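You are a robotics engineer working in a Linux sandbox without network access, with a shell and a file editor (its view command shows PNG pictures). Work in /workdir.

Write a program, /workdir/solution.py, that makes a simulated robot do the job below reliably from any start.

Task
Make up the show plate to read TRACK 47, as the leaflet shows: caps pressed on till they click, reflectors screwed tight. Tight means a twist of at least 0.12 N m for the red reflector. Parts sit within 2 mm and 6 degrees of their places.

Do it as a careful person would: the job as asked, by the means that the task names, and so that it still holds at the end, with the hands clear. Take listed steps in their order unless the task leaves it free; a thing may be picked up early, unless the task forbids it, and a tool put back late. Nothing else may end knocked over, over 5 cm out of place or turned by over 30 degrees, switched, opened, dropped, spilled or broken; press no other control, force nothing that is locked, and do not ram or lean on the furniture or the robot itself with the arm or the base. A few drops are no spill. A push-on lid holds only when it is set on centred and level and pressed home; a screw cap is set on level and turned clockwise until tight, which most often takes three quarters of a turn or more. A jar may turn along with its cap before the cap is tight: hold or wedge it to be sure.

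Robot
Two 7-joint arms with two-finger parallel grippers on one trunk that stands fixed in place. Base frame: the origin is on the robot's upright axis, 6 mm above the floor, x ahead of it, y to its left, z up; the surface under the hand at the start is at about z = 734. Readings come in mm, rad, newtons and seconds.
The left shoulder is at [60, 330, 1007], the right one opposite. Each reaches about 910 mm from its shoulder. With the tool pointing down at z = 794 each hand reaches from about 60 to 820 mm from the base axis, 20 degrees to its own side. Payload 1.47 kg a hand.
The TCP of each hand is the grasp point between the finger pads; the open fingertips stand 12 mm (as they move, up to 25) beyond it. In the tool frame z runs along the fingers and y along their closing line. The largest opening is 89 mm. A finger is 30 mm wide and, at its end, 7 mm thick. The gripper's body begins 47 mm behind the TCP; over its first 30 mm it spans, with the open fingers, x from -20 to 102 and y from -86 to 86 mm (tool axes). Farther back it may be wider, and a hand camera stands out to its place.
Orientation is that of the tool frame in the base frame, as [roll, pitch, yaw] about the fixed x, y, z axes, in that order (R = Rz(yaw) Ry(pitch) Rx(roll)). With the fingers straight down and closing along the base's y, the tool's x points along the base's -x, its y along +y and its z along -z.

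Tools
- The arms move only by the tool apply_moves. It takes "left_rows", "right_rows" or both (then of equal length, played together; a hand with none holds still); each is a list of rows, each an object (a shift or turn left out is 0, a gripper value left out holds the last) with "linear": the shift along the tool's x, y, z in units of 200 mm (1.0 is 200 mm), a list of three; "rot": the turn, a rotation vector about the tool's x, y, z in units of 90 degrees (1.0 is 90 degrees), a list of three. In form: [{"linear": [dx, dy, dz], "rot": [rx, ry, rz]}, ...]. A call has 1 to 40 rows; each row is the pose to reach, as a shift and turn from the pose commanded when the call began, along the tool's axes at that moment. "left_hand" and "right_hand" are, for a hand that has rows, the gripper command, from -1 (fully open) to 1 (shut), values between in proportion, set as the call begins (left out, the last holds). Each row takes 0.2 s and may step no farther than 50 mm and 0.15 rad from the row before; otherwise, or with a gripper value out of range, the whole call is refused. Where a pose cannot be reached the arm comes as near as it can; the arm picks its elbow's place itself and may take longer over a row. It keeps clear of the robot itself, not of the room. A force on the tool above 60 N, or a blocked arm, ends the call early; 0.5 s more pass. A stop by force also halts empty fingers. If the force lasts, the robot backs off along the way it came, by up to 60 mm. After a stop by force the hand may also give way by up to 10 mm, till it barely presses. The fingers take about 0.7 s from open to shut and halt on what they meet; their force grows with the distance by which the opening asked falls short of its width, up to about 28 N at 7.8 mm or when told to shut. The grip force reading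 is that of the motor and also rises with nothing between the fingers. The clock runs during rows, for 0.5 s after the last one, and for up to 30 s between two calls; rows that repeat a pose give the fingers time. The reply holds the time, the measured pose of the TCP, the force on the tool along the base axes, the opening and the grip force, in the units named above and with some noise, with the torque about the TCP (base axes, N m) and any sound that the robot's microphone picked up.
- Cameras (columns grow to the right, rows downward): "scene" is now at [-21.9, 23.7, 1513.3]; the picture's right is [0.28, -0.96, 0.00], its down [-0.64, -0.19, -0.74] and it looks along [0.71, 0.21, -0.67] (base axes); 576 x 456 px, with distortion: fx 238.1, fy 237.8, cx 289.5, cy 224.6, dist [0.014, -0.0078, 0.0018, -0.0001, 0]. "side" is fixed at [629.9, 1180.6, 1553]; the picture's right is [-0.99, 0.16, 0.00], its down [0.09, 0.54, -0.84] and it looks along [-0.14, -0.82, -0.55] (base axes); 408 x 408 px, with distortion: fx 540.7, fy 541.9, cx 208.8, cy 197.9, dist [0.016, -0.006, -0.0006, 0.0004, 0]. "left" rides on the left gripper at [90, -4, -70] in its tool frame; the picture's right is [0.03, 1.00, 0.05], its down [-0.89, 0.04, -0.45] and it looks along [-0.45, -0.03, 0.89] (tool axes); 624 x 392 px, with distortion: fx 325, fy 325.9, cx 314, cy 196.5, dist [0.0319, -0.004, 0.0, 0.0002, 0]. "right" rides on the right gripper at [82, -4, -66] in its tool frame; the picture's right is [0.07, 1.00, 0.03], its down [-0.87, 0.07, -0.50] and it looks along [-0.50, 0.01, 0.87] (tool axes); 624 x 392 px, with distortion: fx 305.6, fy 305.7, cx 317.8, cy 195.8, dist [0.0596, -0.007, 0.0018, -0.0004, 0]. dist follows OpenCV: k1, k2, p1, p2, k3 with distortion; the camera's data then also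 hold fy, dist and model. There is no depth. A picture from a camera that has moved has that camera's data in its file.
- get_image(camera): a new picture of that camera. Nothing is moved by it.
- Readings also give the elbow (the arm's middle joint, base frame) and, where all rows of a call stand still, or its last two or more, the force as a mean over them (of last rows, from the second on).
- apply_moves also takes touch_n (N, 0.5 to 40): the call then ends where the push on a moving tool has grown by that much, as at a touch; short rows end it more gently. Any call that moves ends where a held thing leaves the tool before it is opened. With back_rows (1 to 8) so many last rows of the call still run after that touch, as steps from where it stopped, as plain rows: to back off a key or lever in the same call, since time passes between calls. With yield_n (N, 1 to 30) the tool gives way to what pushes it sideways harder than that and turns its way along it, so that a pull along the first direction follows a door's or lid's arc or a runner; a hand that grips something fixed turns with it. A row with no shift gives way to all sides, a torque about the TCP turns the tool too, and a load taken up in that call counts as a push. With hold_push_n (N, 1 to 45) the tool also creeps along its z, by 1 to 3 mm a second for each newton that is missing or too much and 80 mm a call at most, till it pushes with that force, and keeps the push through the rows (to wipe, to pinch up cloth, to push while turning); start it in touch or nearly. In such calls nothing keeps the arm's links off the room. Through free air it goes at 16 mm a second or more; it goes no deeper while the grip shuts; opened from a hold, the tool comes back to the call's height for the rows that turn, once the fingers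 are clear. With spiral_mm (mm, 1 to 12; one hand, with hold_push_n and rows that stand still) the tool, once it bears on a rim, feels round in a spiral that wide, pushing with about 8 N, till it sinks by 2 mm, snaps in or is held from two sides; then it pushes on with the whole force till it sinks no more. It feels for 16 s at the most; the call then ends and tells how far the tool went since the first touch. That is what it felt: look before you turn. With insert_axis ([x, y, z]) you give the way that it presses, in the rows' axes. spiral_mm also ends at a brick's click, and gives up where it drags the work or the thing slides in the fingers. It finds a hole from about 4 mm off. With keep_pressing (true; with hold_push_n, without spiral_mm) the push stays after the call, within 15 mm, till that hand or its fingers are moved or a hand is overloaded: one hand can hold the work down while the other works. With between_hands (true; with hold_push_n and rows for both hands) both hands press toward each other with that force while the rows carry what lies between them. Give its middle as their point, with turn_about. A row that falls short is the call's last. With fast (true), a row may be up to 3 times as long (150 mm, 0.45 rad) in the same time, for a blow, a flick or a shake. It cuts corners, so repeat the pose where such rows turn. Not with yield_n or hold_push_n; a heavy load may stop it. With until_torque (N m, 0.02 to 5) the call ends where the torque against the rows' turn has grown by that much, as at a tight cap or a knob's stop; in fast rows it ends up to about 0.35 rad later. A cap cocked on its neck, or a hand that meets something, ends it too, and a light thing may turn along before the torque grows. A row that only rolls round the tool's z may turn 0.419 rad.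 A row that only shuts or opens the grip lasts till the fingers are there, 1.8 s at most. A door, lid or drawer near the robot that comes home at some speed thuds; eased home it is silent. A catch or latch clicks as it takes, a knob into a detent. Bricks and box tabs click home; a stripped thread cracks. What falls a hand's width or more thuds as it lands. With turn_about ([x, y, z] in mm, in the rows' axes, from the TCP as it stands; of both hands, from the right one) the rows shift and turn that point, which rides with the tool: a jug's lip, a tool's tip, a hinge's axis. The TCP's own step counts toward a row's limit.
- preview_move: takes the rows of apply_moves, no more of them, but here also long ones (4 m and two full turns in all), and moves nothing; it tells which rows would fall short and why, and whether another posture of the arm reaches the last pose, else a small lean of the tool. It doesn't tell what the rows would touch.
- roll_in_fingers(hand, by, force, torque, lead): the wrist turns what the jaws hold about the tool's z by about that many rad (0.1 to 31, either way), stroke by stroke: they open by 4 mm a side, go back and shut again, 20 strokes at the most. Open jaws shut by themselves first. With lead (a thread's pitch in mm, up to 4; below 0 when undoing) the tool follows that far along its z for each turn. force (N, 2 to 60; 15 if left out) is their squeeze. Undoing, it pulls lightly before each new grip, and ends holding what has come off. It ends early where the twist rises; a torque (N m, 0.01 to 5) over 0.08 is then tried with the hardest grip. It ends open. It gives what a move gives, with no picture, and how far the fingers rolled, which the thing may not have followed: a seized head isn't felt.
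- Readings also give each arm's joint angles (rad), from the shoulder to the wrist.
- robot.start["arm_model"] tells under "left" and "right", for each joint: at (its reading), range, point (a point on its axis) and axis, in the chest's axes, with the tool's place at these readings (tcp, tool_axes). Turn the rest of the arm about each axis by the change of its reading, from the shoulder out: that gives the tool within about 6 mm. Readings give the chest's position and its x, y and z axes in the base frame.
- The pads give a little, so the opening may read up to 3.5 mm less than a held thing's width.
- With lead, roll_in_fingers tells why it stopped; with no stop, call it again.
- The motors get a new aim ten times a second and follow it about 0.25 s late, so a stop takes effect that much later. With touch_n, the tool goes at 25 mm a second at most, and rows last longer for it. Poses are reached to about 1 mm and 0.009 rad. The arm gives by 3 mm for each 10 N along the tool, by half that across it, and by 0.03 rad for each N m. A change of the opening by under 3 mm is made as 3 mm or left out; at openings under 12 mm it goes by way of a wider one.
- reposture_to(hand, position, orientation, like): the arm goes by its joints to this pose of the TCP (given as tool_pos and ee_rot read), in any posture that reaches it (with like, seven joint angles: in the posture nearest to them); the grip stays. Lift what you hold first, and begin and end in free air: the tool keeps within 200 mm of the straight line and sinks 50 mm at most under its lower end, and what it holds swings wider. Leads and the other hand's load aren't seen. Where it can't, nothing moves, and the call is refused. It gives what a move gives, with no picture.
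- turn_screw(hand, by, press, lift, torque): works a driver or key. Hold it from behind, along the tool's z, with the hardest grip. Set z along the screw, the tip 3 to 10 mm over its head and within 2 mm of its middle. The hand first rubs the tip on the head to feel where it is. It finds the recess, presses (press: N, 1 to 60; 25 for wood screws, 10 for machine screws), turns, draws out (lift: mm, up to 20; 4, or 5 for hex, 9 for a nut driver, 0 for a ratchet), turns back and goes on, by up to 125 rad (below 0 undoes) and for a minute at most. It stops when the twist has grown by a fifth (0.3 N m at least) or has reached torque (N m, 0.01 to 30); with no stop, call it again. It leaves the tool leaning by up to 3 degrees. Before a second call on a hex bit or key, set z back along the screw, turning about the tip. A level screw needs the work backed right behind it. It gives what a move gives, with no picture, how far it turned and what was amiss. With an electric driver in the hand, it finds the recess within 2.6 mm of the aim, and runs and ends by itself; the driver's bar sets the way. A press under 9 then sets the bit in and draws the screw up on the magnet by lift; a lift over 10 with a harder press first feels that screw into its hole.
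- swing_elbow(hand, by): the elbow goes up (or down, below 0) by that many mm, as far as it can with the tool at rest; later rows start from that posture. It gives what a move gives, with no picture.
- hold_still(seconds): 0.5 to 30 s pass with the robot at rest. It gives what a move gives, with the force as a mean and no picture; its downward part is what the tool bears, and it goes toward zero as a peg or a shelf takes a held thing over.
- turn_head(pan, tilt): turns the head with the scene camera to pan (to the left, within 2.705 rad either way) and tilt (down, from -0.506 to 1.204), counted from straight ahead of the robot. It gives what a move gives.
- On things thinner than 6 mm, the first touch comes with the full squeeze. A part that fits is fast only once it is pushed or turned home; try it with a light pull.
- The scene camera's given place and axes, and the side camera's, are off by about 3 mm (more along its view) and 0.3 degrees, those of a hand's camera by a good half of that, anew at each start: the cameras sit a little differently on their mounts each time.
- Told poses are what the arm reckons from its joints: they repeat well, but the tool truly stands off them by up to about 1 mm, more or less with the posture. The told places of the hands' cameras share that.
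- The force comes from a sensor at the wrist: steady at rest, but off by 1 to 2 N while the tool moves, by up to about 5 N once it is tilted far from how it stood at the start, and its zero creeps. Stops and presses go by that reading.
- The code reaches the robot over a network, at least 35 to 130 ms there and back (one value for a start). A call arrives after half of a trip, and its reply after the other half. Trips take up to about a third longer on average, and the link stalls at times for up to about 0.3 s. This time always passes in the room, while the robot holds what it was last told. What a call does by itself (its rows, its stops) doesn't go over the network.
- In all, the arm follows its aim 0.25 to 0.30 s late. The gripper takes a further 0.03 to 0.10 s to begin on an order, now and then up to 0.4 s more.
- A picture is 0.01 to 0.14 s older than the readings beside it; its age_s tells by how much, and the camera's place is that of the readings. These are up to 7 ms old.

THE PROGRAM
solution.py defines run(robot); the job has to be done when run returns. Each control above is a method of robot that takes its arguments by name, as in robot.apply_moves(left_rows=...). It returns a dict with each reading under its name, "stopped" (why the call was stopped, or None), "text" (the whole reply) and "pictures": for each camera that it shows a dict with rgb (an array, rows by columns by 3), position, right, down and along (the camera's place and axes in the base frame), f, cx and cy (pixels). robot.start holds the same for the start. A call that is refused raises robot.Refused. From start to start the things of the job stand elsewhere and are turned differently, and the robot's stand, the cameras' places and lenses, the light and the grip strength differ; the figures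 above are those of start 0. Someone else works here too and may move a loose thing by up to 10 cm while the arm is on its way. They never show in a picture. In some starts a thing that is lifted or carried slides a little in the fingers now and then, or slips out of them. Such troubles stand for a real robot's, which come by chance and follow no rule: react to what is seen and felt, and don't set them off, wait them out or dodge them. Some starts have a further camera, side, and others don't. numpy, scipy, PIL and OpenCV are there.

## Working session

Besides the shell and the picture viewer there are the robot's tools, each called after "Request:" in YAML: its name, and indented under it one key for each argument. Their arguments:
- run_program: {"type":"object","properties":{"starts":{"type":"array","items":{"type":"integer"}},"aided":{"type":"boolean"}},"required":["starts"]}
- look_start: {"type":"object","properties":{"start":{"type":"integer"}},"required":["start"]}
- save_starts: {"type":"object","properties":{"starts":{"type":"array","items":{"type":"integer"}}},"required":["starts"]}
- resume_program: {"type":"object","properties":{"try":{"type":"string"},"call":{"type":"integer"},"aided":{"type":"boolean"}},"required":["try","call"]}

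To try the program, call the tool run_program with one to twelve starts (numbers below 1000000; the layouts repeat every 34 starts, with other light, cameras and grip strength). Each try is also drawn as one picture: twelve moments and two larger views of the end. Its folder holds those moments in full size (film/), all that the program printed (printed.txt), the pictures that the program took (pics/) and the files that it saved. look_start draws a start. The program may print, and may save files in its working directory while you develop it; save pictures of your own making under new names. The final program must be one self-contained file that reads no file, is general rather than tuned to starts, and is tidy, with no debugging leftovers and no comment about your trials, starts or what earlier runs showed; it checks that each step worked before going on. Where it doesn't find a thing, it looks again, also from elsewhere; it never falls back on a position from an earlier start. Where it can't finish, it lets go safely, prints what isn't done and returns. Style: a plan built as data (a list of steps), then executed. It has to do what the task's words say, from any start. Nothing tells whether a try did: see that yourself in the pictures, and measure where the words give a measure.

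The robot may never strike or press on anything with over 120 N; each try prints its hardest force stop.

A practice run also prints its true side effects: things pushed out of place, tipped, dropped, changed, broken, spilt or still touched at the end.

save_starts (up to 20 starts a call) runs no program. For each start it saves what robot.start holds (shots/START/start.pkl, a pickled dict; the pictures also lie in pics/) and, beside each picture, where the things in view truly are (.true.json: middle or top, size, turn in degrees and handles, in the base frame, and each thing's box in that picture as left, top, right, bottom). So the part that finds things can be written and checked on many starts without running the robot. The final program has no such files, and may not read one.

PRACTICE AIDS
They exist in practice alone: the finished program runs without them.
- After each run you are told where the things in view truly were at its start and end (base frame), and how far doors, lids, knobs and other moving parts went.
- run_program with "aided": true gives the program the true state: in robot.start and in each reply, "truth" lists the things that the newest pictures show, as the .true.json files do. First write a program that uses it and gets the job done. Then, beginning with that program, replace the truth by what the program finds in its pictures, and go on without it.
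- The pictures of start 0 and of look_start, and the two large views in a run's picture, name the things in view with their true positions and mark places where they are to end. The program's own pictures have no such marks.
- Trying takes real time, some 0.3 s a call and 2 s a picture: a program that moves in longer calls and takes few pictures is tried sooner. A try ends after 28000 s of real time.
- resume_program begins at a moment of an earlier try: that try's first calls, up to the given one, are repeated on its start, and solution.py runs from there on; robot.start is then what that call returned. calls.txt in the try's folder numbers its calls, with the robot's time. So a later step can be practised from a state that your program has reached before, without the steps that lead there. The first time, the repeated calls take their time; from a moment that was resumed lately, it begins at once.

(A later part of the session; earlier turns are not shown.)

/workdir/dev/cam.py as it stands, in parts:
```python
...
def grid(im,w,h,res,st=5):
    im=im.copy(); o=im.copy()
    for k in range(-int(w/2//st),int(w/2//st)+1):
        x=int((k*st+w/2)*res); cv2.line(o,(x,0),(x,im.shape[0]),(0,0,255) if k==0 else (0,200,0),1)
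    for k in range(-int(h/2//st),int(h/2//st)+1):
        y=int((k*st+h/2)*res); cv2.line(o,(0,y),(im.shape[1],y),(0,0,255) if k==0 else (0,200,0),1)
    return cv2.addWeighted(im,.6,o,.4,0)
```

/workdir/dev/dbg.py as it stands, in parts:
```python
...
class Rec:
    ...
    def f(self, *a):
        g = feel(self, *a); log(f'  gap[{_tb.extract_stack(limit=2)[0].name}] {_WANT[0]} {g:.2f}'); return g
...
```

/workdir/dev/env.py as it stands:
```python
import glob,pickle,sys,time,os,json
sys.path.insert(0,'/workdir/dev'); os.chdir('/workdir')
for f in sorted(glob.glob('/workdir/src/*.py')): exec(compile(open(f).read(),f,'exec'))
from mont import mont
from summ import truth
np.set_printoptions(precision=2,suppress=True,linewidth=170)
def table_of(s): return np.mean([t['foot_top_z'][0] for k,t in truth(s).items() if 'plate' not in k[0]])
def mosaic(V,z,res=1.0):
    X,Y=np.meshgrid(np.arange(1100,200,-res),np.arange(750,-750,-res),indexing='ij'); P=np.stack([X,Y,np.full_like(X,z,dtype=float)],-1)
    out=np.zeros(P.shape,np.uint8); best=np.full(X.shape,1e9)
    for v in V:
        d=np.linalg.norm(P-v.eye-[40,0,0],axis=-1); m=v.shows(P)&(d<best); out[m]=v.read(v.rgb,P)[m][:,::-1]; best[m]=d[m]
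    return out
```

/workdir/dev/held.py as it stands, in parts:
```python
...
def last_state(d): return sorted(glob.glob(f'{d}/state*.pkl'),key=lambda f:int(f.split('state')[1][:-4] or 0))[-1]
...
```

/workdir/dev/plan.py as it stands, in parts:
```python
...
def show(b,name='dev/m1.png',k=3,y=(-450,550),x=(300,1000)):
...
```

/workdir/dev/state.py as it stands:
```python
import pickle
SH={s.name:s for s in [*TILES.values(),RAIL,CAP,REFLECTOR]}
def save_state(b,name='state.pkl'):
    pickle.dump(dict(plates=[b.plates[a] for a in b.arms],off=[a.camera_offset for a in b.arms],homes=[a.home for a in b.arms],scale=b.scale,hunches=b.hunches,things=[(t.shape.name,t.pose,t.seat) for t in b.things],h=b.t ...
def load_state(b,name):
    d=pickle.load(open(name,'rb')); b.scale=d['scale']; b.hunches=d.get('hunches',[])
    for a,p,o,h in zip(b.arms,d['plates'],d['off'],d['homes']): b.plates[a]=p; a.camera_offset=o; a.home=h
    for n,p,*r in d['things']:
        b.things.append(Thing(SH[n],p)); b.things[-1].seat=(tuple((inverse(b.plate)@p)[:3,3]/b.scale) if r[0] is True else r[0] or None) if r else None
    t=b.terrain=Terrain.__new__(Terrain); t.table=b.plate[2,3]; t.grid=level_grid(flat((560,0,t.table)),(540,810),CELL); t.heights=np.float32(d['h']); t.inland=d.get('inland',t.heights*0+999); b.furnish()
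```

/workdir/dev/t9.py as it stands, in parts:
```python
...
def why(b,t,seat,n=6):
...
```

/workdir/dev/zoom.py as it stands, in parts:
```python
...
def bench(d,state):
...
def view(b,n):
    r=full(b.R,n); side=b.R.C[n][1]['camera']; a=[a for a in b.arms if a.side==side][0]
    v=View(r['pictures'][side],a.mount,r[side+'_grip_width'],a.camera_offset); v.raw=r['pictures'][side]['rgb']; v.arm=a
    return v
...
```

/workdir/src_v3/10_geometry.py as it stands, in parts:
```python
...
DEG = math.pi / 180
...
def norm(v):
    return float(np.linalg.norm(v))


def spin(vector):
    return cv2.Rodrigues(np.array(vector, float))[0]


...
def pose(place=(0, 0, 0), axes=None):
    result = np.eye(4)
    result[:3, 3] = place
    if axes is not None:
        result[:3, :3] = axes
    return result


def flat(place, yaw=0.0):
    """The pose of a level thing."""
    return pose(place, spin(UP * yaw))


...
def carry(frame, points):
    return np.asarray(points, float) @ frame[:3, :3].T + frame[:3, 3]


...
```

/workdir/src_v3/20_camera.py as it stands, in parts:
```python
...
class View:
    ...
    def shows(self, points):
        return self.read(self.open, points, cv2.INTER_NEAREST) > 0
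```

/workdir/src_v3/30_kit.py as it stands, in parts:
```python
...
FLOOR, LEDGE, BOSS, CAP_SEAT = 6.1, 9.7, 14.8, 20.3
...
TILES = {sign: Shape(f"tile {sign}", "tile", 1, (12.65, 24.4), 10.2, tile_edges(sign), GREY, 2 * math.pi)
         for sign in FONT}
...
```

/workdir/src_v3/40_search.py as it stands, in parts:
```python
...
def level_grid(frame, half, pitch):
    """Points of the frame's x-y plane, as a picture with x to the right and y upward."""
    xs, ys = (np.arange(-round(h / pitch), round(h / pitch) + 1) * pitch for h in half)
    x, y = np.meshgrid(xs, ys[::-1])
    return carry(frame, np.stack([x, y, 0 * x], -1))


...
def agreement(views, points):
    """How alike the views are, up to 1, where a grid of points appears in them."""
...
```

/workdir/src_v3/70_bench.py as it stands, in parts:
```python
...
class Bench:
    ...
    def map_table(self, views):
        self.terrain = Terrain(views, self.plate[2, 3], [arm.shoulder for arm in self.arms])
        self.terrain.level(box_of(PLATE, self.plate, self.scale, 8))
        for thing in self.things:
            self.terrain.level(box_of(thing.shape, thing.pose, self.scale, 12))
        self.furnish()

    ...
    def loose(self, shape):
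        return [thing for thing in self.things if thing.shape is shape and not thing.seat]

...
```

```bash
cd /workdir && cat src/40_search.py; cat dev/st.py dev/t9.py dev/t12.py; ls runs/038_start32 runs/038_start30
```

```text
# ---------------------------------------------------------------- finding things

def level_grid(frame, half, pitch):
    """Points of the frame's x-y plane, as a picture with x to the right and y upward."""
    xs, ys = (np.arange(-round(h / pitch), round(h / pitch) + 1) * pitch for h in half)
    x, y = np.meshgrid(xs, ys[::-1])
    return carry(frame, np.stack([x, y, 0 * x], -1))


def disc(radius):
    return cv2.getStructuringElement(cv2.MORPH_ELLIPSE, (2 * radius + 1,) * 2)


def depth_in(mask):
    return cv2.distanceTransform(np.uint8(mask), cv2.DIST_L2, 5).clip(0, 999)


def bare_table(view, table):
    """The mask of the wide, even area under the camera: the table where nothing is on it."""
    shade = np.log(view.rgb + 25)
    detail = cv2.GaussianBlur(shade, (0, 0), 0.9) - cv2.GaussianBlur(shade, (0, 0), 4)
    slope = np.sqrt(sum(cv2.Sobel(detail, cv2.CV_32F, *order) ** 2 for order in ((1, 0), (0, 1))).mean(2)) / 8
    grain = np.median(slope)
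    _, pieces = cv2.connectedComponents(np.uint8(slope > max(0.004, 2.3 * grain)))
    lines = np.isin(pieces, pieces[slope > max(0.012, 4.5 * grain)])
    even = cv2.erode(np.uint8(~lines) & view.open, disc(2))
    _, areas = cv2.connectedComponents(even, connectivity=4)
    under = view.read(np.float32(areas), level_grid(flat((*view.eye[:2], table)), (130, 130), 5), cv2.INTER_NEAREST)
    counts = np.bincount(under.astype(int).ravel(), minlength=2)
    counts[0] = 0
    return cv2.dilate(np.uint8(np.isin(areas, np.nonzero(counts > 0.3 * counts.max())[0])), disc(5)) & view.open


def agreement(views, points):
    """How alike the views are, up to 1, where a grid of points appears in them."""
    seen = np.array([view.shows(points) for view in views])
    count = seen.sum(0)
    values = np.array([view.read(view.detail, points) for view in views]) * seen * (count > 1)
    power = (values ** 2).sum(0)
    return np.sum((values.sum(0) ** 2 - power) / np.maximum(count - 1, 1)) / (power.sum() + 1e-4 * count.size)


def slope_behind(views, foot, half):
    """The frame of a printed face that rises behind the foot's x axis; else None."""
    views = [view for view in views if view.shows(carry(foot, [(0, 30, 50)]))[0]][:6]
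    if len(views) < 2:
        return None
    faces = [foot @ pose((0, back, 0), spin((rise * DEG, 0, 0))) @ pose((0, 70, 0))
             for rise in range(35, 86, 5) for back in range(-10, 21, 5)]
    merits = [agreement(views, level_grid(face, (min(half, 180), 60), 4)) for face in faces]
    return faces[np.argmax(merits)] if max(merits) > max(0.65, np.median(merits) + 0.35) else None


def dark_oblongs(views, height):
    """The level poses where something dark has the plate's outline, the likeliest first."""
    middle = np.mean([view.eye for view in views], axis=0)
    grid = level_grid(flat((*middle[:2], height)), (480, 480), 3)
    picture = np.float32(sum(view.read(view.shade, grid) * view.shows(grid) for view in views)
                         / np.maximum(sum(view.shows(grid) for view in views), 1))
    merits = []
    for degrees in range(0, 180, 3):
        turn = cv2.getRotationMatrix2D((160, 160), -degrees, 1)
        turned = cv2.warpAffine(picture, turn, picture.shape)
        sides, ends = cv2.blur(turned, (15, 3)), cv2.blur(turned, (3, 15))
        steps = [np.roll(sides, (outer * way, along), (0, 1)) - np.roll(sides, (11 * way, along), (0, 1))
                 for way in (1, -1) for along in (-34, 0, 34) for outer in (16, 19)]
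        steps += [np.roll(ends, outer * way, 1) - np.roll(ends, 41 * way, 1) for way in (1, -1) for outer in (48, 53)]
        merit = np.mean(1 - np.exp(-3 * np.array(steps)), axis=0)
        merits.append(cv2.warpAffine(merit, turn, picture.shape, flags=cv2.WARP_INVERSE_MAP))
    merit, yaws = np.max(merits, axis=0), np.argmax(merits, axis=0) * 3 * DEG - math.pi
    for _ in range(5):
        column, row = cv2.minMaxLoc(merit)[3]
        cv2.circle(merit, (column, row), 25, 0, -1)
        yield flat(grid[row, column], yaws[row, column])


def find_plate(views, height):
    """The plate's fit in a set of views, given the table's height to about 25 mm; else None."""
    for guess in dark_oblongs(views, height + LEDGE):
        face = max((shifted(guess, UP * rise) for rise in range(-28, 29, 2)),
                   key=lambda frame: agreement(views, level_grid(frame, (175, 70), 2)))
        found = fit(views, PLATE, shifted(face, -UP * LEDGE), 0.985, (6, 6, 3), (0, 0, 0.05),
                    (10, 7, 5, 3, 2, 1.5), stretch=0.03)
        if found.share > 0.25:
            return found
    return None


def blobs(mask, long_side, short_side):
    """The middle (column, row) and direction of each blob whose sides lie in the given ranges."""
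    for outline in cv2.findContours(np.uint8(mask), cv2.RETR_LIST, cv2.CHAIN_APPROX_SIMPLE)[0]:
        middle, sides, degrees = cv2.minAreaRect(outline)
        if (cv2.contourArea(outline, True) < 0 and long_side[0] < max(sides) + 1 < long_side[1]
                and short_side[0] < min(sides) + 1 < short_side[1]):
            yield middle, -(degrees + 90 * (sides[1] > sides[0])) * DEG


GLYPHS = {sign: np.float32(np.clip(stroke_distance(sign, level_grid(np.eye(4), (11, 19), 1)[..., :2])
                                   - STROKE, -1, 1)) for sign in FONT}


def read_glyph(picture, middle):
    """The sign near a place of a level picture: its likeness, name, middle and direction."""
    turns = [cv2.getRotationMatrix2D(middle, -degrees, 1) + [[0, 0, 17 - middle[0]], [0, 0, 25 - middle[1]]]
             for degrees in range(0, 360, 5)]
    strip = np.vstack([cv2.warpAffine(picture, turn, (35, 51)) for turn in turns])
    best = (0, None, None, None)
    for sign, glyph in GLYPHS.items():
        likeness = cv2.matchTemplate(strip, glyph, cv2.TM_CCOEFF_NORMED)
        likeness[np.arange(len(likeness)) % 51 > 12] = 0
        _, top, _, (column, row) = cv2.minMaxLoc(likeness)
        if top > best[0]:
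            back = cv2.invertAffineTransform(turns[row // 51])
            best = top, sign, back @ (column + 11, row % 51 + 19, 1), row // 51 * 5 * DEG
    return best


def marks_agree(view, shape, frame, scale):
    """Whether a rail's ends and holes, or a tile's sign, are just as they would be at the frame."""
    if shape is RAIL:
        edges = looks_of(shape, frame).edges
        ends = shape._replace(name="rail's ends", edges=edges[np.abs(edges[:, 3]) < 0.95])
        return fit_level([view], ends, frame, scale, 1, 0.1, 0.001, (2, 1.5)).share > 0.2
    if shape.kind == "tile":
        face = level_grid(frame @ pose(UP * shape.height * scale), (35 * scale, 35 * scale), scale)
        _, sign, _, turn = read_glyph(view.read(view.grey, face), (35, 35))
        return TILES.get(sign) is shape and abs(wrap(turn)) < 20 * DEG
    return True


def lumps(shade, low, high):
    """The middles (column, row) of the dark lumps whose radius lies in the given range."""
    dark = cv2.morphologyEx(shade, cv2.MORPH_BLACKHAT, np.ones((3 * high, 3 * high), np.uint8)) > 0.38
    depth = cv2.GaussianBlur(depth_in(dark), (0, 0), 1)
    rows, columns = np.nonzero((depth == cv2.dilate(depth, disc(high))) & (depth > low) & (depth < high))
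    return zip(columns, rows)


Hint = namedtuple("Hint", "shape view sight yaw merit")


def hints(view, table, scale, known=()):
    """The lines of sight, past the known boxes, on which something looks like a part."""
    grid = level_grid(flat((*view.eye[:2], table + 10 * scale)), (360, 360), scale)
    bare = view.read(bare_table(view, table), grid, cv2.INTER_NEAREST) > 0
    if not bare.any():
        return []
    colours = np.log(view.read(view.rgb, grid) + 15)
    colours -= np.median(colours[bare], axis=0)
    for blank in (~view.shows(grid), *(hidden(box, view.eye, 2 * grid - view.eye) for box in known)):
        colours[blank] = 0
    shade, (red, green, blue) = colours.mean(2), cv2.split(colours)
    found = []
    for at, _ in blobs(cv2.morphologyEx(shade, cv2.MORPH_BLACKHAT, disc(5)) > 0.4, (24, 46), (5, 30)):
        likeness, sign, at, yaw = read_glyph(np.exp(shade), at)
        if likeness > 0.72:
            found.append((TILES[sign], at, yaw, likeness))
    for least in (0.2, 0.42):
        found += [(RAIL, at, yaw, 1) for at, yaw in blobs(blue - red > least, (185, 240), (9, 42))]
    found += [(REFLECTOR, at, 0, 1) for at, _ in blobs(red - green > 0.5, (17, 29), (6, 29))]
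    found += [(REFLECTOR, at, 0, 1) for at in lumps(green, 6, 15)]
    found += [(CAP, at, 0, 1) for at in lumps(blue, 4, 9)]
    return [Hint(shape, view, grid[0, 0] + scale * np.array([at[0], -at[1], 0]) - view.eye, yaw, merit)
            for shape, at, yaw, merit in found]


def guess_from(hint, floor, scale, tilt=0.0, turn=0.0, slide=0.0):
    """The pose of a part that lies on the line of sight, on something at the floor's height."""
    lie = tipped(hint.shape, scale, tilt)
    marked = 0.92 if hint.shape.kind in ("tile", "reflector") and not tilt else 0.5
    height = floor + carry(lie, UP * marked * hint.shape.height * scale)[2]
    place = hint.view.eye + hint.sight * (height - hint.view.eye[2]) / hint.sight[2]
    return flat((*place[:2], floor), hint.yaw + turn) @ shifted(lie, (slide, 0, 0))


def covers_middle(shape, frame, other):
    return bool(np.all(np.abs((inverse(frame) @ other)[:2, 3]) < np.add(shape.half, 3)))


def find_parts(views, table, scale):
    """The shapes and poses of the parts that lie upright on the table, where the views agree."""
    sightings, parts = [], []
    for hint in (hint for view in views for hint in hints(view, table, scale)):
        grain = hint.view.lens[0, 0] / norm(hint.sight)
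        found = fit_level([hint.view], hint.shape, guess_from(hint, table, scale), scale, 2, 0.1, 0.06,
                          (max(2.5, 2.5 * grain), 2, 1.5))
        if found.share > (0.5 if hint.shape.period else 0.8):
            sightings.append((hint.merit * found.share * grain, hint.shape, found.pose))
    for _, shape, frame in sorted(sightings, key=lambda sighting: -sighting[0]):
        if not any(covers_middle(*part, frame) for part in parts):
            nearest = sorted((view for view in views if view.shows([frame[:3, 3]])[0]),
                             key=lambda view: norm(view.eye - frame[:3, 3]))[:5]
            shares = [fit_level([view], shape, frame, scale, 2, 0.5, 0.03, (6, 3, 2, 1.5)).share for view in nearest]
            if shares and np.percentile(shares, 75) > (0.5 if shape.period else 0.75):
                parts.append((shape, frame))
    return parts


def evidence(found, chance=0.4):
    """How many more edge points were found than chance would give."""
    return (found.share - chance) * found.count


def settle(views, hint, table, scale, covers):
    """The fit of a hinted part that may lie on any of its faces, or on other things."""
    shape, radii, fits = hint.shape, (7, 5, 3, 2, 1.5), []
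    for tilt in LIES[shape.kind]:
        turns = [0] if shape.period or tilt % 180 == 0 else np.arange(12) * 30 * DEG
        for turn, slide in itertools.product(turns, (0, -10, 10, -20, 20) if shape is RAIL else [0]):
            guesses = [guess_from(hint, table + rise, scale, tilt * DEG, turn, slide) for rise in (0, 9, 18, 27)]
            likelihood = 0.85 if tilt else 1.0
            fits.append((likelihood, fit_level(views, shape, guesses[0], scale, 3, 0.8, 0.3, radii, covers)))
            for guess in guesses:
                propped = fit(views, shape, guess, scale, 4, 0.3, (9, *radii), covers)
                raised = (middle_of(shape, propped.pose, scale) - middle_of(shape, guesses[0], scale))[2]
                if abs(raised) + np.abs(propped.pose - guess)[2, :3] @ (*shape.half, shape.height / 2) > 2.6:
                    fits.append((0.8 * likelihood, propped))
    found = max(fits, key=lambda entry: entry[0] * evidence(entry[1]))[1]
    if shape.period:
        return found
    level = flat(found.pose[:3, 3], math.atan2(found.pose[0, 2], -found.pose[1, 2]))
    return found._replace(pose=level @ pose(axes=spin((tilt_of(found.pose), 0, 0))))
from held import *
def test(d,st,ns,sh,near=None,verbose=False):
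    b=bench(d,st or last_state(d)); V=[view(b,n) for n in ns]; table=b.plates[V[0].arm][2,3]
    for v,n in zip(V,ns):
        for h in hints(v,table,b.scale):
            if h.shape is sh:
                t=time.time(); f=settle(V,h,table,b.scale,()); m=middle_of(sh,f.pose,b.scale)
                print('  ',n,sh.name,m.round(1),'tilt',round(tilt_of(f.pose)/DEG),'z',f.pose[:3,2].round(2),'low',round(lowest_of(sh,f.pose,b.scale)-table,1),round(f.share,2),f.count,round(time.time()-t,1))
    return b,V
if __name__=='__main__':
    st='runs/027_start8/state76.pkl'
    test('runs/028_start8',st,(38,40,44),CAP); test('runs/028_start8',st,(88,90,92),REFLECTOR)
from st import *
def why(b,t,seat,n=6):
    b.furnish(t); L=[]
    for a,g in itertools.product(b.arms,fetching_grips(t.shape,b.scale)):
        T=t.pose@g.hold; r=b.room_for(a,t.pose,g)
        if r>-1e9: L.append((r,a,g,T))
    L.sort(key=lambda l:-l[0]); print(t.shape.name,t.pose[:2,3].round(),'reachable',len(L))
    for r,a,g,T in L[:n]:
        o=hand_outline(g.gap); c=[b.terrain.clearance([T,b.hover(t.pose,g)],o[i:i+1]) for i in range(len(o))]
        t0=time.time(); e=b.staging_errand(t,a,g,seat)
        print('  ',round(r,1),a.side,(angles_of(T)/DEG).round(),'w',round(g.width),'worst',o[np.argmin(c)].round(),'staging',e and e.target[:2,3].round(),round(time.time()-t0,1))
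if __name__=='__main__':
    b=job(1,last_state('runs/033_start1')); why(b,b.loose(CAP)[0],(PIN_X,-PIN_Y,CAP_SEAT))
    b=job(24,last_state('runs/033_start24')); why(b,b.loose(TILES['T'])[0],(-89.85,0,FLOOR))
    b=job(10,last_state('runs/033_start10')); b.note(TILES['4'],flat((842,165,b.terrain.table),-169*DEG)); why(b,b.loose(TILES['4'])[0],(61.55,0,FLOOR))
from st import *
kind=sys.argv[1]
for d in sys.argv[2:]:
    d='runs/'+d; b=bench(d,last_state(d)); L=open(d+'/log.txt').read().split('\n'); cur=None; ns=None
    for l in L:
        if l.startswith("  settle"): cur=l[9:].split(" [")[0]
        if '>look_about' in l: ns=[]
        m=re.match(r'   #(\d+) pic',l)
        if m and ns is not None: ns.append(int(m[1]))
        if l.startswith(' = found') and cur and kind in cur and ns:
            sh=SH[cur]; V=[view(b,n) for n in ns]; table=b.plates[V[0].arm][2,3]
            T={(*t['centre'],t['tilt']) for n in ns for t in b.R.C[n][2]['truth'] if kind in t['name'] and 'centre' in t}
            F=[settle(V,h,table,b.scale,()) for v in V for h in hints(v,table,b.scale) if h.shape is sh]
            out=[]
            for f in sorted(F,key=lambda f:-evidence(sh,f))[:int(os.environ.get("N",3))]:
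                mid=middle_of(sh,f.pose,b.scale); t=min(T,key=lambda t:norm(t[:3]-mid))
                out.append(f"{(mid-t[:3]).round().astype(int)} {tilt_of(f.pose)/DEG:.0f}/{t[3]} {f.share:.2f} e{evidence(sh,f):.0f}")
            print(d[5:],ns[0],' | '.join(out)); ns=None
runs/038_start30:
calls.pkl
calls.txt
film
film.png
log.txt
pics
printed.txt
solution.py
state118.pkl
state128.pkl
state159.pkl
state190.pkl
state206.pkl
state76.pkl

runs/038_start32:
calls.pkl
calls.txt
film
film.png
log.txt
pics
printed.txt
solution.py
state101.pkl
state126.pkl
state170.pkl
state78.pkl
```

```bash
cd /workdir; cat dev/st.py; cat runs/038_start32/printed.txt | tail -5; ls runs/038_start32/pics | head -50; ls shots/32 shots/32/pics
```

```text
from held import *
def test(d,st,ns,sh,near=None,verbose=False):
    b=bench(d,st or last_state(d)); V=[view(b,n) for n in ns]; table=b.plates[V[0].arm][2,3]
    for v,n in zip(V,ns):
        for h in hints(v,table,b.scale):
            if h.shape is sh:
                t=time.time(); f=settle(V,h,table,b.scale,()); m=middle_of(sh,f.pose,b.scale)
                print('  ',n,sh.name,m.round(1),'tilt',round(tilt_of(f.pose)/DEG),'z',f.pose[:3,2].round(2),'low',round(lowest_of(sh,f.pose,b.scale)-table,1),round(f.share,2),f.count,round(time.time()-t,1))
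    return b,V
if __name__=='__main__':
    st='runs/027_start8/state76.pkl'
    test('runs/028_start8',st,(38,40,44),CAP); test('runs/028_start8',st,(88,90,92),REFLECTOR)
Stopped, since neither hand can get at the tile C. Not done: lay tile C in its pocket; lay tile K in its pocket; lay tile 4 in its pocket; lay tile 7 in its pocket; check the tiles; lay the top clamp rail over its pins; lay the bottom clamp rail over its pins; check the rails; press the top left cap on; press the bottom left cap on; press the top right cap on; press the bottom right cap on; screw the left reflector tight; screw the right reflector tight.
000_left.json
000_left.png
000_right.json
000_right.png
000_scene.json
000_scene.png
000_side.json
000_side.png
005_left.json
005_left.png
007_left.json
007_left.png
009_left.json
009_left.png
012_left.json
012_left.png
015_left.json
015_left.png
018_left.json
018_left.png
023_left.json
023_left.png
025_left.json
025_left.png
028_right.json
028_right.png
030_right.json
030_right.png
032_right.json
032_right.png
035_right.json
035_right.png
038_right.json
038_right.png
041_right.json
041_right.png
046_right.json
046_right.png
051_right.json
051_right.png
054_right.json
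054_right.png
056_right.json
056_right.png
059_right.json
059_right.png
061_right.json
061_right.png
064_right.json
064_right.png
shots/32:
pics
start.pkl

shots/32/pics:
000_left.json
000_left.png
000_left.true.json
000_right.json
000_right.png
000_right.true.json
000_scene.json
000_scene.png
000_scene.true.json
000_side.json
000_side.png
000_side.true.json
```

View /workdir/runs/038_start32/film.png

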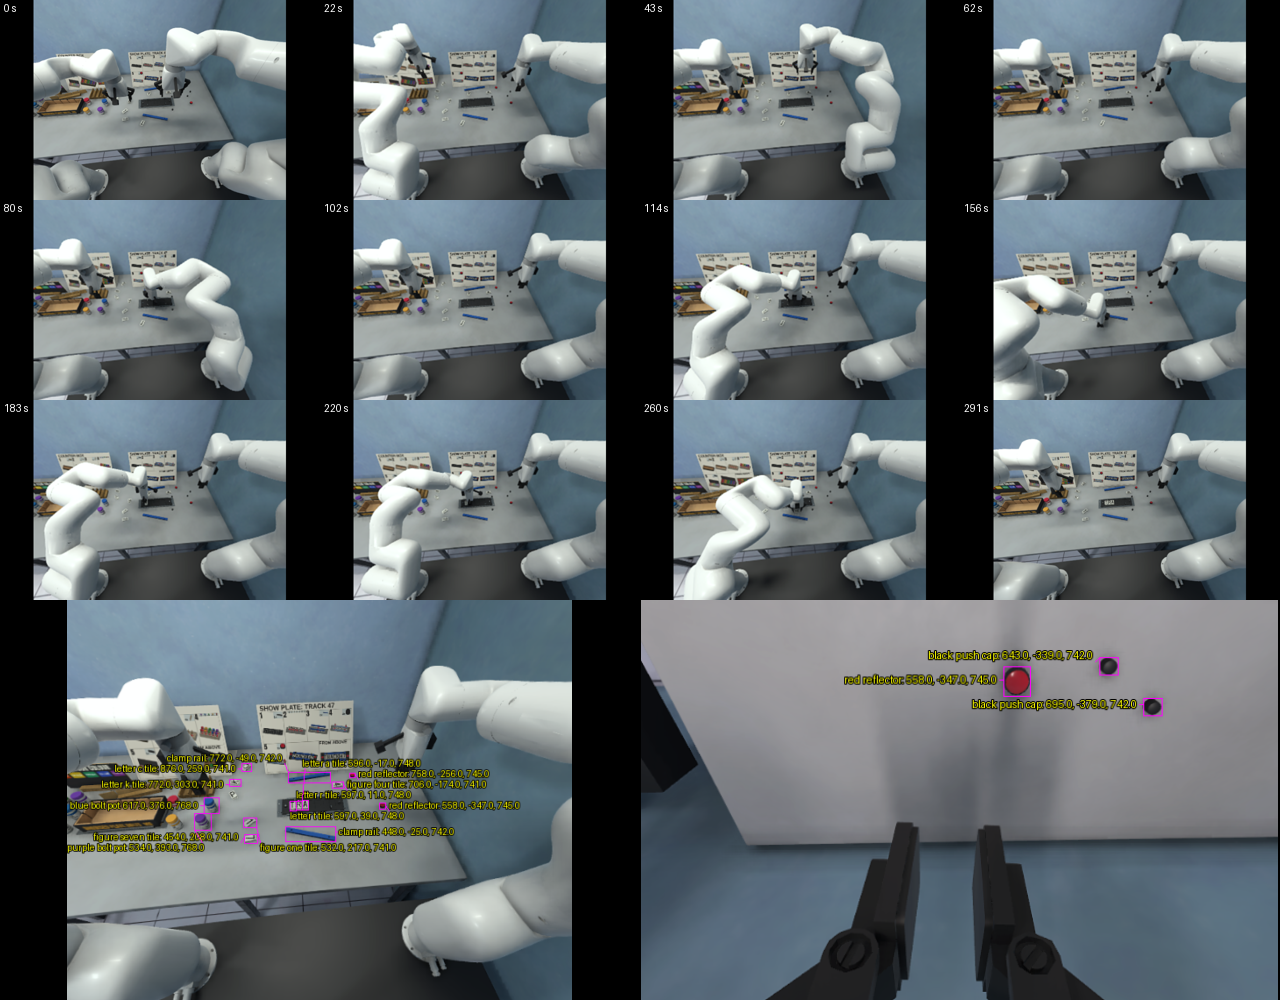

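```bash
cd /workdir && cat dev/held.py dev/plan.py | head -90; cat src/50_arm.py | sed -n 1,150p
```

```text
from plan import *
import re
def last_state(d): return sorted(glob.glob(f'{d}/state*.pkl'),key=lambda f:int(f.split('state')[1][:-4] or 0))[-1]
def held_cases(d):
    b=bench(d,last_state(d)); L=open(d+'/log.txt').read().split('\n'); n=None; first=True
    for i,l in enumerate(L):
        if l.startswith(' = take'): first=True; yaw=float(re.search(r'grip \[\s*([-\d.]+)',l).group(1))
        m=re.match(r'   #(\d+) pic',l)
        if m: n=int(m.group(1))
        m=re.match(r'  fit\[held_pose\] (.*) share',l)
        if m and first:
            first=False; sh=SH[m.group(1)]; v=view(b,n)
            g=min(seating_grips(sh,b.scale),key=lambda g:abs(wrap(angles_of(g.hold)[0]-yaw*DEG)))
            tr=[carry(inverse(v.tool),t['centre']) for t in b.R.C[n][2]['truth'] if sh.kind in t['name'] and 'centre' in t]
            yield b,n,v,sh,g,(min(tr,key=norm) if tr else None)
if __name__=='__main__':
  for s in (0,4,9,28):
    for b,n,v,sh,g,tr in held_cases(f'runs/026_start{s}'):
        G=v.tool@inverse(g.hold); out=[]
        for z in (0.5,3):
            f=fit([v],sh,G,b.scale,(3,1.5,z),0.005*bool(sh.period),(7,5,3,2,1.5)); out+=[carry(inverse(v.tool)@f.pose,(0,0,sh.height/2)).round(1),round(f.share,2)]
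        print(s,n,v.arm.side[0],sh.name.ljust(9),*out,'true',None if tr is None else tr.round(1))
from zoom import *
class Fake:
    class Refused(Exception): pass
    def __init__(s,start): s.start=pickle.load(open(f'/workdir/shots/{start}/start.pkl','rb'))
def job(start,state):
    b=Job(Fake(start)); load_state(b,state)
    for a in b.arms: a.aim=a.home
    return b
def show(b,name='dev/m1.png',k=3,y=(-450,550),x=(300,1000)):
    h=b.terrain.heights.copy()
    for t in b.things:
        m,top=b.terrain.footprint(box_of(t.shape,t.pose,b.scale)); h[m]=top+60
    m,_=b.terrain.footprint(box_of(PLATE,b.plate,b.scale)); h[m&(h==0)]=5
    im=np.ascontiguousarray(hmap(h)); g=np.rot90(b.terrain.grid)
    r=(g[:,0,0]>x[0])&(g[:,0,0]<x[1]); c=(g[0,:,1]>y[0])&(g[0,:,1]<y[1])
    im=cv2.resize(im[r][:,c],None,fx=k,fy=k,interpolation=cv2.INTER_NEAREST)
    if name: cv2.imwrite(name,im)
    return im
# ---------------------------------------------------------------- the arms

UPPER_ARM, UPPER_BEND = 297.7, 10.16 * DEG
FOREARM, FOREARM_BEND = 351.2, 12.75 * DEG
WRIST_ASIDE, WRIST_BEHIND = 76.0, 247.0
WIDEST = 88.8
BEARING = 1.7
TABLE_NEAR = 740.0


class Trouble(Exception):
    """Something didn't go as planned."""


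def tool_axes(yaw, pitch=0.0, roll=0.0):
    """Fingers down and the camera looking towards yaw; pitch swings the fingertips that way."""
    return spin(UP * yaw) @ spin((0, -pitch, 0)) @ spin((roll, 0, 0)) @ np.diag([-1.0, 1.0, -1.0])


def angles_of(tool):
    """The yaw, pitch and roll that give the tool's axes."""
    return Rotation.from_matrix(tool[:3, :3] @ tool_axes(0)).as_euler("ZYX") * (1, -1, 1)


def backed(tool, by):
    return tool @ pose((0, 0, -by))


def between(start, goal, pace, long_way=False):
    """Evenly spaced tool poses on the straight way, without the start."""
    shift, angles = goal[:3, 3] - start[:3, 3], angles_of(start)
    turn = wrap(angles_of(goal) - angles)
    if long_way:
        turn[0] -= math.copysign(2 * math.pi, turn[0])
    count = max(1, math.ceil(max(norm(shift) / pace, norm(turn) / 0.11)))
    return [pose(start[:3, 3] + shift * k / count, tool_axes(*angles + turn * k / count))
            for k in range(1, count + 1)]


class Arm:
    """One arm with its gripper and camera."""

    def __init__(self, robot, side):
        self.robot, self.side = robot, side
        self.sign = 1 if side == "right" else -1
        self.reply = robot.start
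        self.aim, self.adrift, self.held, self.sounds = self.tool, True, None, ""
        self.model = {name: np.array(robot.start["arm_model"][side][name], float)
                      for name in ("at", "range", "axis", "point", "tcp")}
        self.chest = pose(robot.start["chest position"])
        self.shoulder = carry(self.chest, self.model["point"][0])
        self.home = pose((500, -self.sign * 300, TABLE_NEAR + 270), tool_axes(-self.sign * 90 * DEG))
        self.camera_offset = np.zeros(6)
        picture = robot.start["pictures"].get(side) or robot.get_image(camera=side)["pictures"][side]
        self.mount = inverse(self.tool) @ View(picture, np.eye(4), WIDEST, self.camera_offset).told

    def reading(self, name):
        return np.array(self.reply[f"{self.side}_{name}"], float)

    @property
    def tool(self):
        return pose(self.reading("tool_pos"), Rotation.from_euler("xyz", self.reading("ee_rot")).as_matrix())

    @property
    def opening(self):
        return float(self.reading("grip_width"))

    @property
    def joints(self):
        return self.reading("joint angles")

    @property
    def force(self):
        return self.reading("force")

    @property
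    def clicked(self):
        return "snap" in self.sounds or "click" in self.sounds

    @property
    def parked(self):
        return norm(self.aim[:3, 3] - self.home[:3, 3]) < 10

    def call(self, control, aim, **arguments):
        """Uses a control that is to bring the tool to the aim; tells whether it got there."""
        self.reply = getattr(self.robot, control)(**arguments)
        self.sounds += str(self.reply.get("heard", ""))
        arrived = False
        if "row's line" in self.reply["text"]:
            self.aim = min(between(self.aim, aim, 0.1), key=lambda tool: norm(tool - self.tool))
        elif (aim is None or self.reply["stopped"] or apart(aim, self.tool) > 8 + 0.3 * norm(self.force)
              or any(words in self.reply["text"] for words in ("out of reach", "the measured one"))):
            self.aim = self.tool
        else:
            self.aim, arrived = aim, True
        self.adrift = not arrived or (self.adrift and control != "reposture_to")
        if self.held and (self.opening < self.held - 2.2 or "left the tool" in self.reply["text"]):
            self.held = None
            raise Trouble(f"the part slipped from the {self.side} hand")
        return arrived

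    def look(self):
        picture = self.robot.get_image(camera=self.side)["pictures"][self.side]
        return View(picture, self.mount, self.opening, self.camera_offset)

    def bearing(self, place):
        return math.atan2(place[1] - self.shoulder[1], place[0] - self.shoulder[0])

    def joints_for(self, tool, slack=False):
        """The joint angles for a tool pose with the elbow upright, or None if out of reach.

        Goals are planned without slack, so that they can still be corrected.
        """
        stretch, last_joint = (645, 2.95) if slack else (639, 2.8)
        along = tool[:3, 2]
        hub = tool[:3, 3] - WRIST_BEHIND * along - self.shoulder
        forearm = np.array([hub[0], hub[1], 0.0])
        for _ in range(3):
            aside = forearm - along * (forearm @ along)
            aside /= norm(aside) + 1e-9
            wrist = hub - WRIST_ASIDE * aside
            span, out = norm(wrist), norm(wrist[:2])
            if not 170 < span < stretch:
                return None
            upper = math.atan2(out, wrist[2]) - math.acos(
                (UPPER_ARM ** 2 + span ** 2 - FOREARM ** 2) / (2 * UPPER_ARM * span))
            lower = FOREARM_BEND + math.atan2(out - UPPER_ARM * math.sin(upper),
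                                              wrist[2] - UPPER_ARM * math.cos(upper))
            ahead = np.array([wrist[0], wrist[1], 0.0]) / out
            forearm = ahead * math.sin(lower) + UP * math.cos(lower)
        under = ahead * math.cos(lower) - UP * math.sin(lower)
        twist = math.atan2(along[1] * ahead[0] - along[0] * ahead[1], along @ under)
        bend = math.acos(np.clip(forearm @ along, -1, 1))
        last = math.atan2(-aside @ tool[:3, 1], aside @ tool[:3, 0])
        if abs(last) > last_joint or abs(twist) > 1.3 or bend < 0.2:
            return None
        return np.array([self.sign * math.atan2(wrist[1], wrist[0]), upper - UPPER_BEND, 0.0,
                         lower - upper + UPPER_BEND, self.sign * twist, bend, self.sign * last])

    def kinematics(self, joints):
        """The Jacobian (in m and rad) and the elbow's place at the joint angles."""
        frame, axes, points = self.chest, [], []
        for turn, axis, point in zip(joints - self.model["at"], self.model["axis"], self.model["point"]):
            axes.append(frame[:3, :3] @ axis)
            points.append(carry(frame, point))
            frame = frame @ pose(point, spin(axis * turn)) @ pose(-point)
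        return np.c_[np.cross(axes, carry(frame, self.model["tcp"]) - points) / 1000, axes].T, points[3]

    def postures(self, tool):
        """Joint angles for a tool pose with the elbow about upright, from the innermost outward."""
```

```bash
cd /workdir && cat > dev/t14.py <<'E'
from t9 import *
b=job(32,last_state('runs/038_start32')); t=b.loose(TILES['C'])[0]; why(b,t,(-4.95,0,FLOOR),8)
E
python dev/t14.py
```

```text
tile C [875. 261.] reachable 38
   -18.0 left [147. -32. -11.] w 25 worst [-15. -60. -90.  15.] staging [505. 128.] 0.0
   -18.0 left [-33.  32.  11.] w 25 worst [ 15.  60. -90.  15.] staging [505. 128.] 0.0
   -18.0 left [147. -32. -11.] w 25 worst [-15. -60. -90.  15.] staging [505. 128.] 0.0
   -18.0 left [147. -24. -11.] w 25 worst [-15. -60. -90.  15.] staging [503. -47.] 0.0
   -18.0 left [-33.  24.  11.] w 25 worst [ 15.  60. -90.  15.] staging [503. -47.] 0.0
   -18.0 left [-33.  32.  11.] w 25 worst [ 15.  60. -90.  15.] staging [505. 128.] 0.0
   -21.0 left [147. -32. -11.] w 25 worst [-15. -60. -90.  15.] staging [505. 128.] 0.0
   -21.0 left [-33.  32.  11.] w 25 worst [ 15.  60. -90.  15.] staging [505. 128.] 0.0
```

```bash
cd /workdir && cat > dev/t14.py <<'E'
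from t9 import *
b=job(32,last_state('runs/038_start32')); im=show(b,None,k=3,y=(-450,700),x=(350,1090))
d='runs/038_start32'
P=[cv2.imread(f'{d}/pics/{n:03d}_left.png') for n in (9,12,15,18)]
m=np.vstack([np.hstack(P[:2]),np.hstack(P[2:])])
im=cv2.resize(im,(m.shape[1],int(im.shape[0]*m.shape[1]/im.shape[1])),interpolation=cv2.INTER_NEAREST)
cv2.imwrite('dev/m1.png',np.vstack([im,m]))
E
python dev/t14.py; grep -n "def hmap" -A8 dev/*.py | head -14
```

```text
dev/replay.py:25:def hmap(h):
dev/replay.py-26-    im=cv2.applyColorMap(np.uint8(np.clip(h,0,255)),cv2.COLORMAP_JET); im[h==0]=0; return np.rot90(im)
```

View /workdir/dev/m1.png

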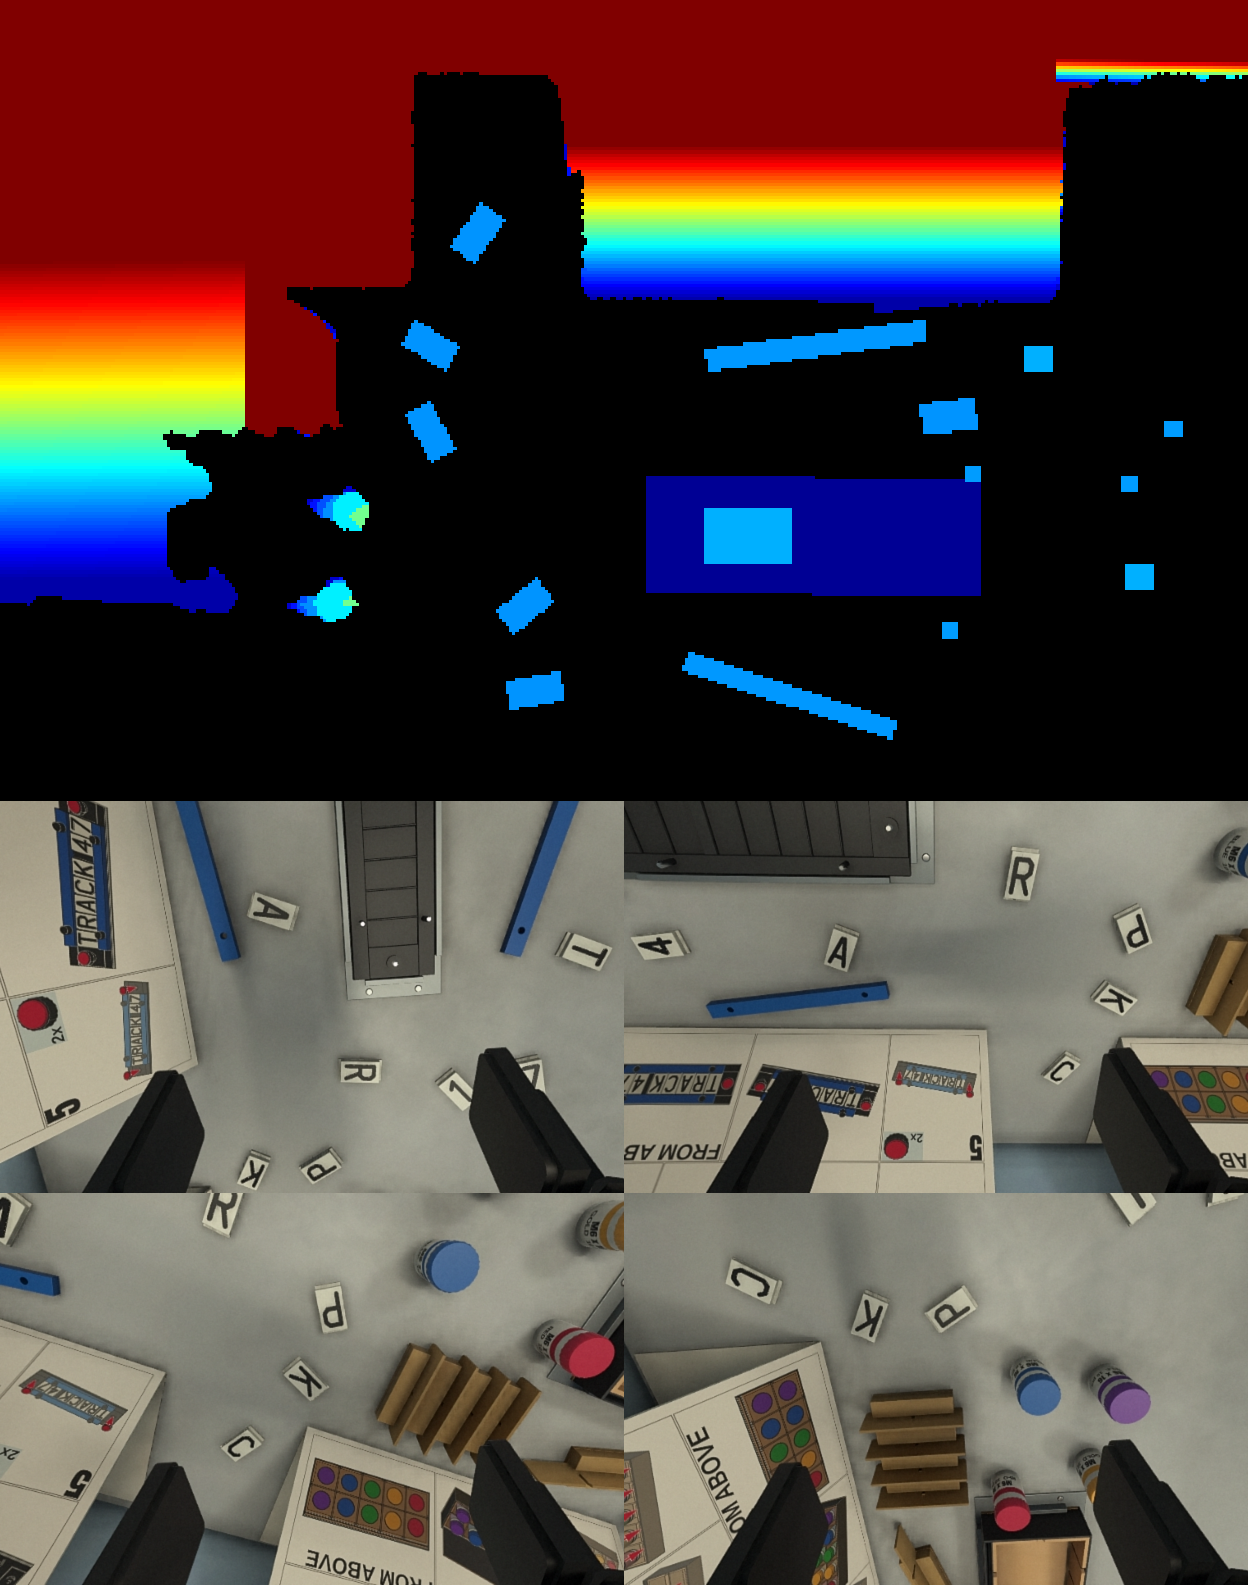

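```bash
cd /workdir && cat dev/odd.py; cat dev/zoom.py | head -50; sed -n 1,40p dev/replay.py; ls runs | tr '\n' ' '
```

```text
from st import *
from collections import Counter
for d in sorted(sum((glob.glob(f'runs/{a}_*') for a in sys.argv[1:]),[])):
    n0=min(int(f.split('state')[1][:-4]) for f in glob.glob(d+'/state*.pkl'))
    T=pickle.load(open(f'{d}/state{n0}.pkl','rb'))['things']; c=Counter(t[0] for t in T)
    odd=[n for n in SH if c[n]!=SH[n].count]
    if odd: print(d,[(n,[t[1][:2,3].round() for t in T if t[0]==n]) for n in odd])
from replay import *
def full(R,n):
    r=R.full(n); m=n
    while isinstance(R.C[m][2],str) or 'left_tool_pos' not in R.C[m][2]: m=m-1 if m else len(R.C)-1
    return {**R.C[m][2],**r}
def bench(d,state):
    R=Replay(d); b=Job.__new__(Job); b.robot=R; b.plates={}; b.things=[]; b.scale=1
    b.arms=[]
    for side in ('left','right'):
        a=Arm.__new__(Arm); a.side=side; a.sign=1 if side=='right' else -1; a.camera_offset=np.zeros(6)
        for n,c in enumerate(R.C):
            if not isinstance(c[2],str) and side in c[2]['pictures']:
                r=full(R,n)
                if r['pictures'][side]['rgb'] is None: continue
                a.reply=r; a.mount=inverse(a.tool)@View(r['pictures'][side],np.eye(4),WIDEST,np.zeros(6)).told; break
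        b.arms.append(a)
    load_state(b,state); b.R=R
    return b
def view(b,n):
    r=full(b.R,n); side=b.R.C[n][1]['camera']; a=[a for a in b.arms if a.side==side][0]
    v=View(r['pictures'][side],a.mount,r[side+'_grip_width'],a.camera_offset); v.raw=r['pictures'][side]['rgb']; v.arm=a
    return v
def zoom(v,shape,frame,scale,half=40,k=5,gamma=0.6,draw=True,edges=None):
    c=np.round(v.project(carry(frame,[(0,0,shape.height/2)]))[0]).astype(int)
    im=cv2.copyMakeBorder(np.ascontiguousarray(v.raw[...,::-1]),200,200,200,200,0)[200+c[1]-half:200+c[1]+half,200+c[0]-half:200+c[0]+half]
    im=cv2.resize(np.uint8(255*(im/255.)**gamma),None,fx=k,fy=k,interpolation=cv2.INTER_CUBIC)
    if draw:
        pts,_,con=edges_in_view(v,shape.edges if edges is None else edges,frame,scale,())
        for p,s in zip(v.project(carry(frame,pts*scale)),con):
            q=((p-c+half+0.5)*k-0.5); cv2.circle(im,(int(round(q[0])),int(round(q[1]))),1,(0,255,0) if s>0 else (0,255,255),-1)
    return np.ascontiguousarray(im[::-1,::-1])
from env import *
class End(BaseException): pass
class Replay:
    class Refused(Exception): pass
    def __init__(self,d,first=0):
        self.d=d; self.C=pickle.load(open(d+'/calls.pkl','rb')); self.n=0
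        key=lambda p:(tuple(np.round(p['position'],1)),tuple(np.round(p['right'],4)),round(p.get('age_s',0),3))
        self.by={key(json.load(open(f[:-4]+'.json'))):f for f in glob.glob(d+'/pics/*.png') if os.path.exists(f[:-4]+'.json')}; self.key=key
        self.files={i:self.by.get(key(list(c[2]['pictures'].values())[0])) for i,c in enumerate(self.C) if c[0]=='get_image'}
        self.start=self.full(0)
    def full(self,n):
        r=self.C[n][2]
        if isinstance(r,str): raise self.Refused(r)
        r=dict(r); r['pictures']={c:dict(p) for c,p in r['pictures'].items()}
        for c,p in r['pictures'].items():
            im=cv2.imread(self.by.get(self.key(p),'')); p['rgb']=None if im is None else im[...,::-1]
        return r
    def __getattr__(self,name):
        def call(**k):
            self.n+=1
            if self.n>=len(self.C) or self.C[self.n][0]!=name: raise End(f'{self.n} {name}')
            return self.full(self.n)
        return call
exec(open('dev/state.py').read())
def hmap(h):
    im=cv2.applyColorMap(np.uint8(np.clip(h,0,255)),cv2.COLORMAP_JET); im[h==0]=0; return np.rot90(im)
002_start1 004_start1 007_start1 008_start1 009_start0 009_start1 009_start10 009_start17 009_start24 009_start28 009_start33 009_start4 009_start6 009_start8 010_start0 010_start28 010_start4 010_start8 011_start4 012_start1 013_start4 014_start1 015_start1 016_start1 017_start1 018_start1 019_start1 020_start1 021_start2 021_start3 022_start3 023_start3 023_start5 023_start7 024_start3 025_start3 026_start0 026_start12 026_start28 026_start4 026_start9 027_start0 027_start1 027_start12 027_start27 027_start33 027_start6 027_start8 027_start9 028_start8 029_start12 030_start3 031_start8 032_start8 033_start1 033_start10 033_start12 033_start17 033_start24 033_start27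 033_start4 033_start6 034_start1 034_start10 034_start11 034_start24 034_start27 034_start3 034_start5 034_start7 035_start3 036_start13 036_start14 036_start15 036_start16 036_start18 036_start19 036_start20 036_start21 037_start13 038_start22 038_start23 038_start25 038_start26 038_start28 038_start29 038_start30 038_start31 038_start32 038_start33 
```

```bash
cd /workdir
cat > dev/sv.py <<'E'
from st import *
def surveys(pats=('026','027','033','034','036','038')):
    seen={}
    for d in sorted(sum((glob.glob(f'runs/{a}_*') for a in pats),[])):
        seen[int(d.split('start')[1])]=d
    return sorted(seen.items())
def survey_of(d):
    n0=min(int(f.split('state')[1][:-4] or 9999) for f in glob.glob(d+'/state*.pkl'))
    b=bench(d,f'{d}/state{n0}.pkl' if n0<9999 else d+'/state.pkl')
    V=[view(b,n) for n in range(min(n0,76)) if b.R.C[n][0]=='get_image']
    return b,V
E
cat > dev/t15.py <<'E'
from sv import *
for s,d in surveys():
    if len(sys.argv)>1 and s%2!=int(sys.argv[1]): continue
    try: b,V=survey_of(d)
    except Exception as e: print(s,d,'ERR',e); continue
    b.map_table(V); T=b.terrain
    outlines = cv2.findContours(np.uint8(T.heights == 0), cv2.RETR_EXTERNAL, cv2.CHAIN_APPROX_NONE)[0]
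    columns, rows = cv2.approxPolyDP(max(outlines, key=len), 3, True)[:, 0].T
    corners = T.grid[rows, columns]; out=[]
    for start, end in zip(corners, np.roll(corners, 1, axis=0)):
        half = norm(end - start) / 2
        foot = flat((start + end) / 2, math.atan2(*(end - start)[1::-1]))
        if half<35: continue
        views = [view for view in V if view.shows(carry(foot, [(0, 30, 50)]))[0]][:6]
        if len(views)<2: continue
        par=[(rise,back) for rise in range(35, 86, 5) for back in range(-10, 21, 5)]
        faces = [foot @ pose((0, back, 0), spin((rise * DEG, 0, 0))) @ pose((0, 70, 0)) for rise,back in par]
        merits = [agreement(views, level_grid(face, (min(half, 180), 60), 4)) for face in faces]
        m=max(merits); md=np.median(merits)
        if m>0.5 and m-md>0.25: out.append(f"({foot[0,3]:.0f},{foot[1,3]:.0f} h{half:.0f} {par[np.argmax(merits)]} {m:.2f}/{md:.2f} n{len(views)}{'*' if m>max(.65,md+.35) else ''})")
    print(s,*out,flush=True)
E
(OMP_NUM_THREADS=1 python dev/t15.py 0 > /tmp/a0.txt 2>&1 &  OMP_NUM_THREADS=1 python dev/t15.py 1 > /tmp/a1.txt 2>&1; wait); sort -n /tmp/a0.txt /tmp/a1.txt
```

```text
                                                     ^^^^^^^^^^^^
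                                                     ^^^^^^^^^^^^
    b.map_table(V); T=b.terrain
    b.map_table(V); T=b.terrain
    self.terrain = Terrain(views, self.plate[2, 3], [arm.shoulder for arm in self.arms])
    self.terrain = Terrain(views, self.plate[2, 3], [arm.shoulder for arm in self.arms])
    ~~~~~~~~~~~^^^
    ~~~~~~~~~~~^^^
  File "/workdir/dev/t15.py", line 6, in <module>
  File "/workdir/dev/t15.py", line 6, in <module>
  File "/workdir/src/70_bench.py", line 149, in map_table
  File "/workdir/src/70_bench.py", line 149, in map_table
AttributeError: 'Arm' object has no attribute 'shoulder'
AttributeError: 'Arm' object has no attribute 'shoulder'
Traceback (most recent call last):
Traceback (most recent call last):
```

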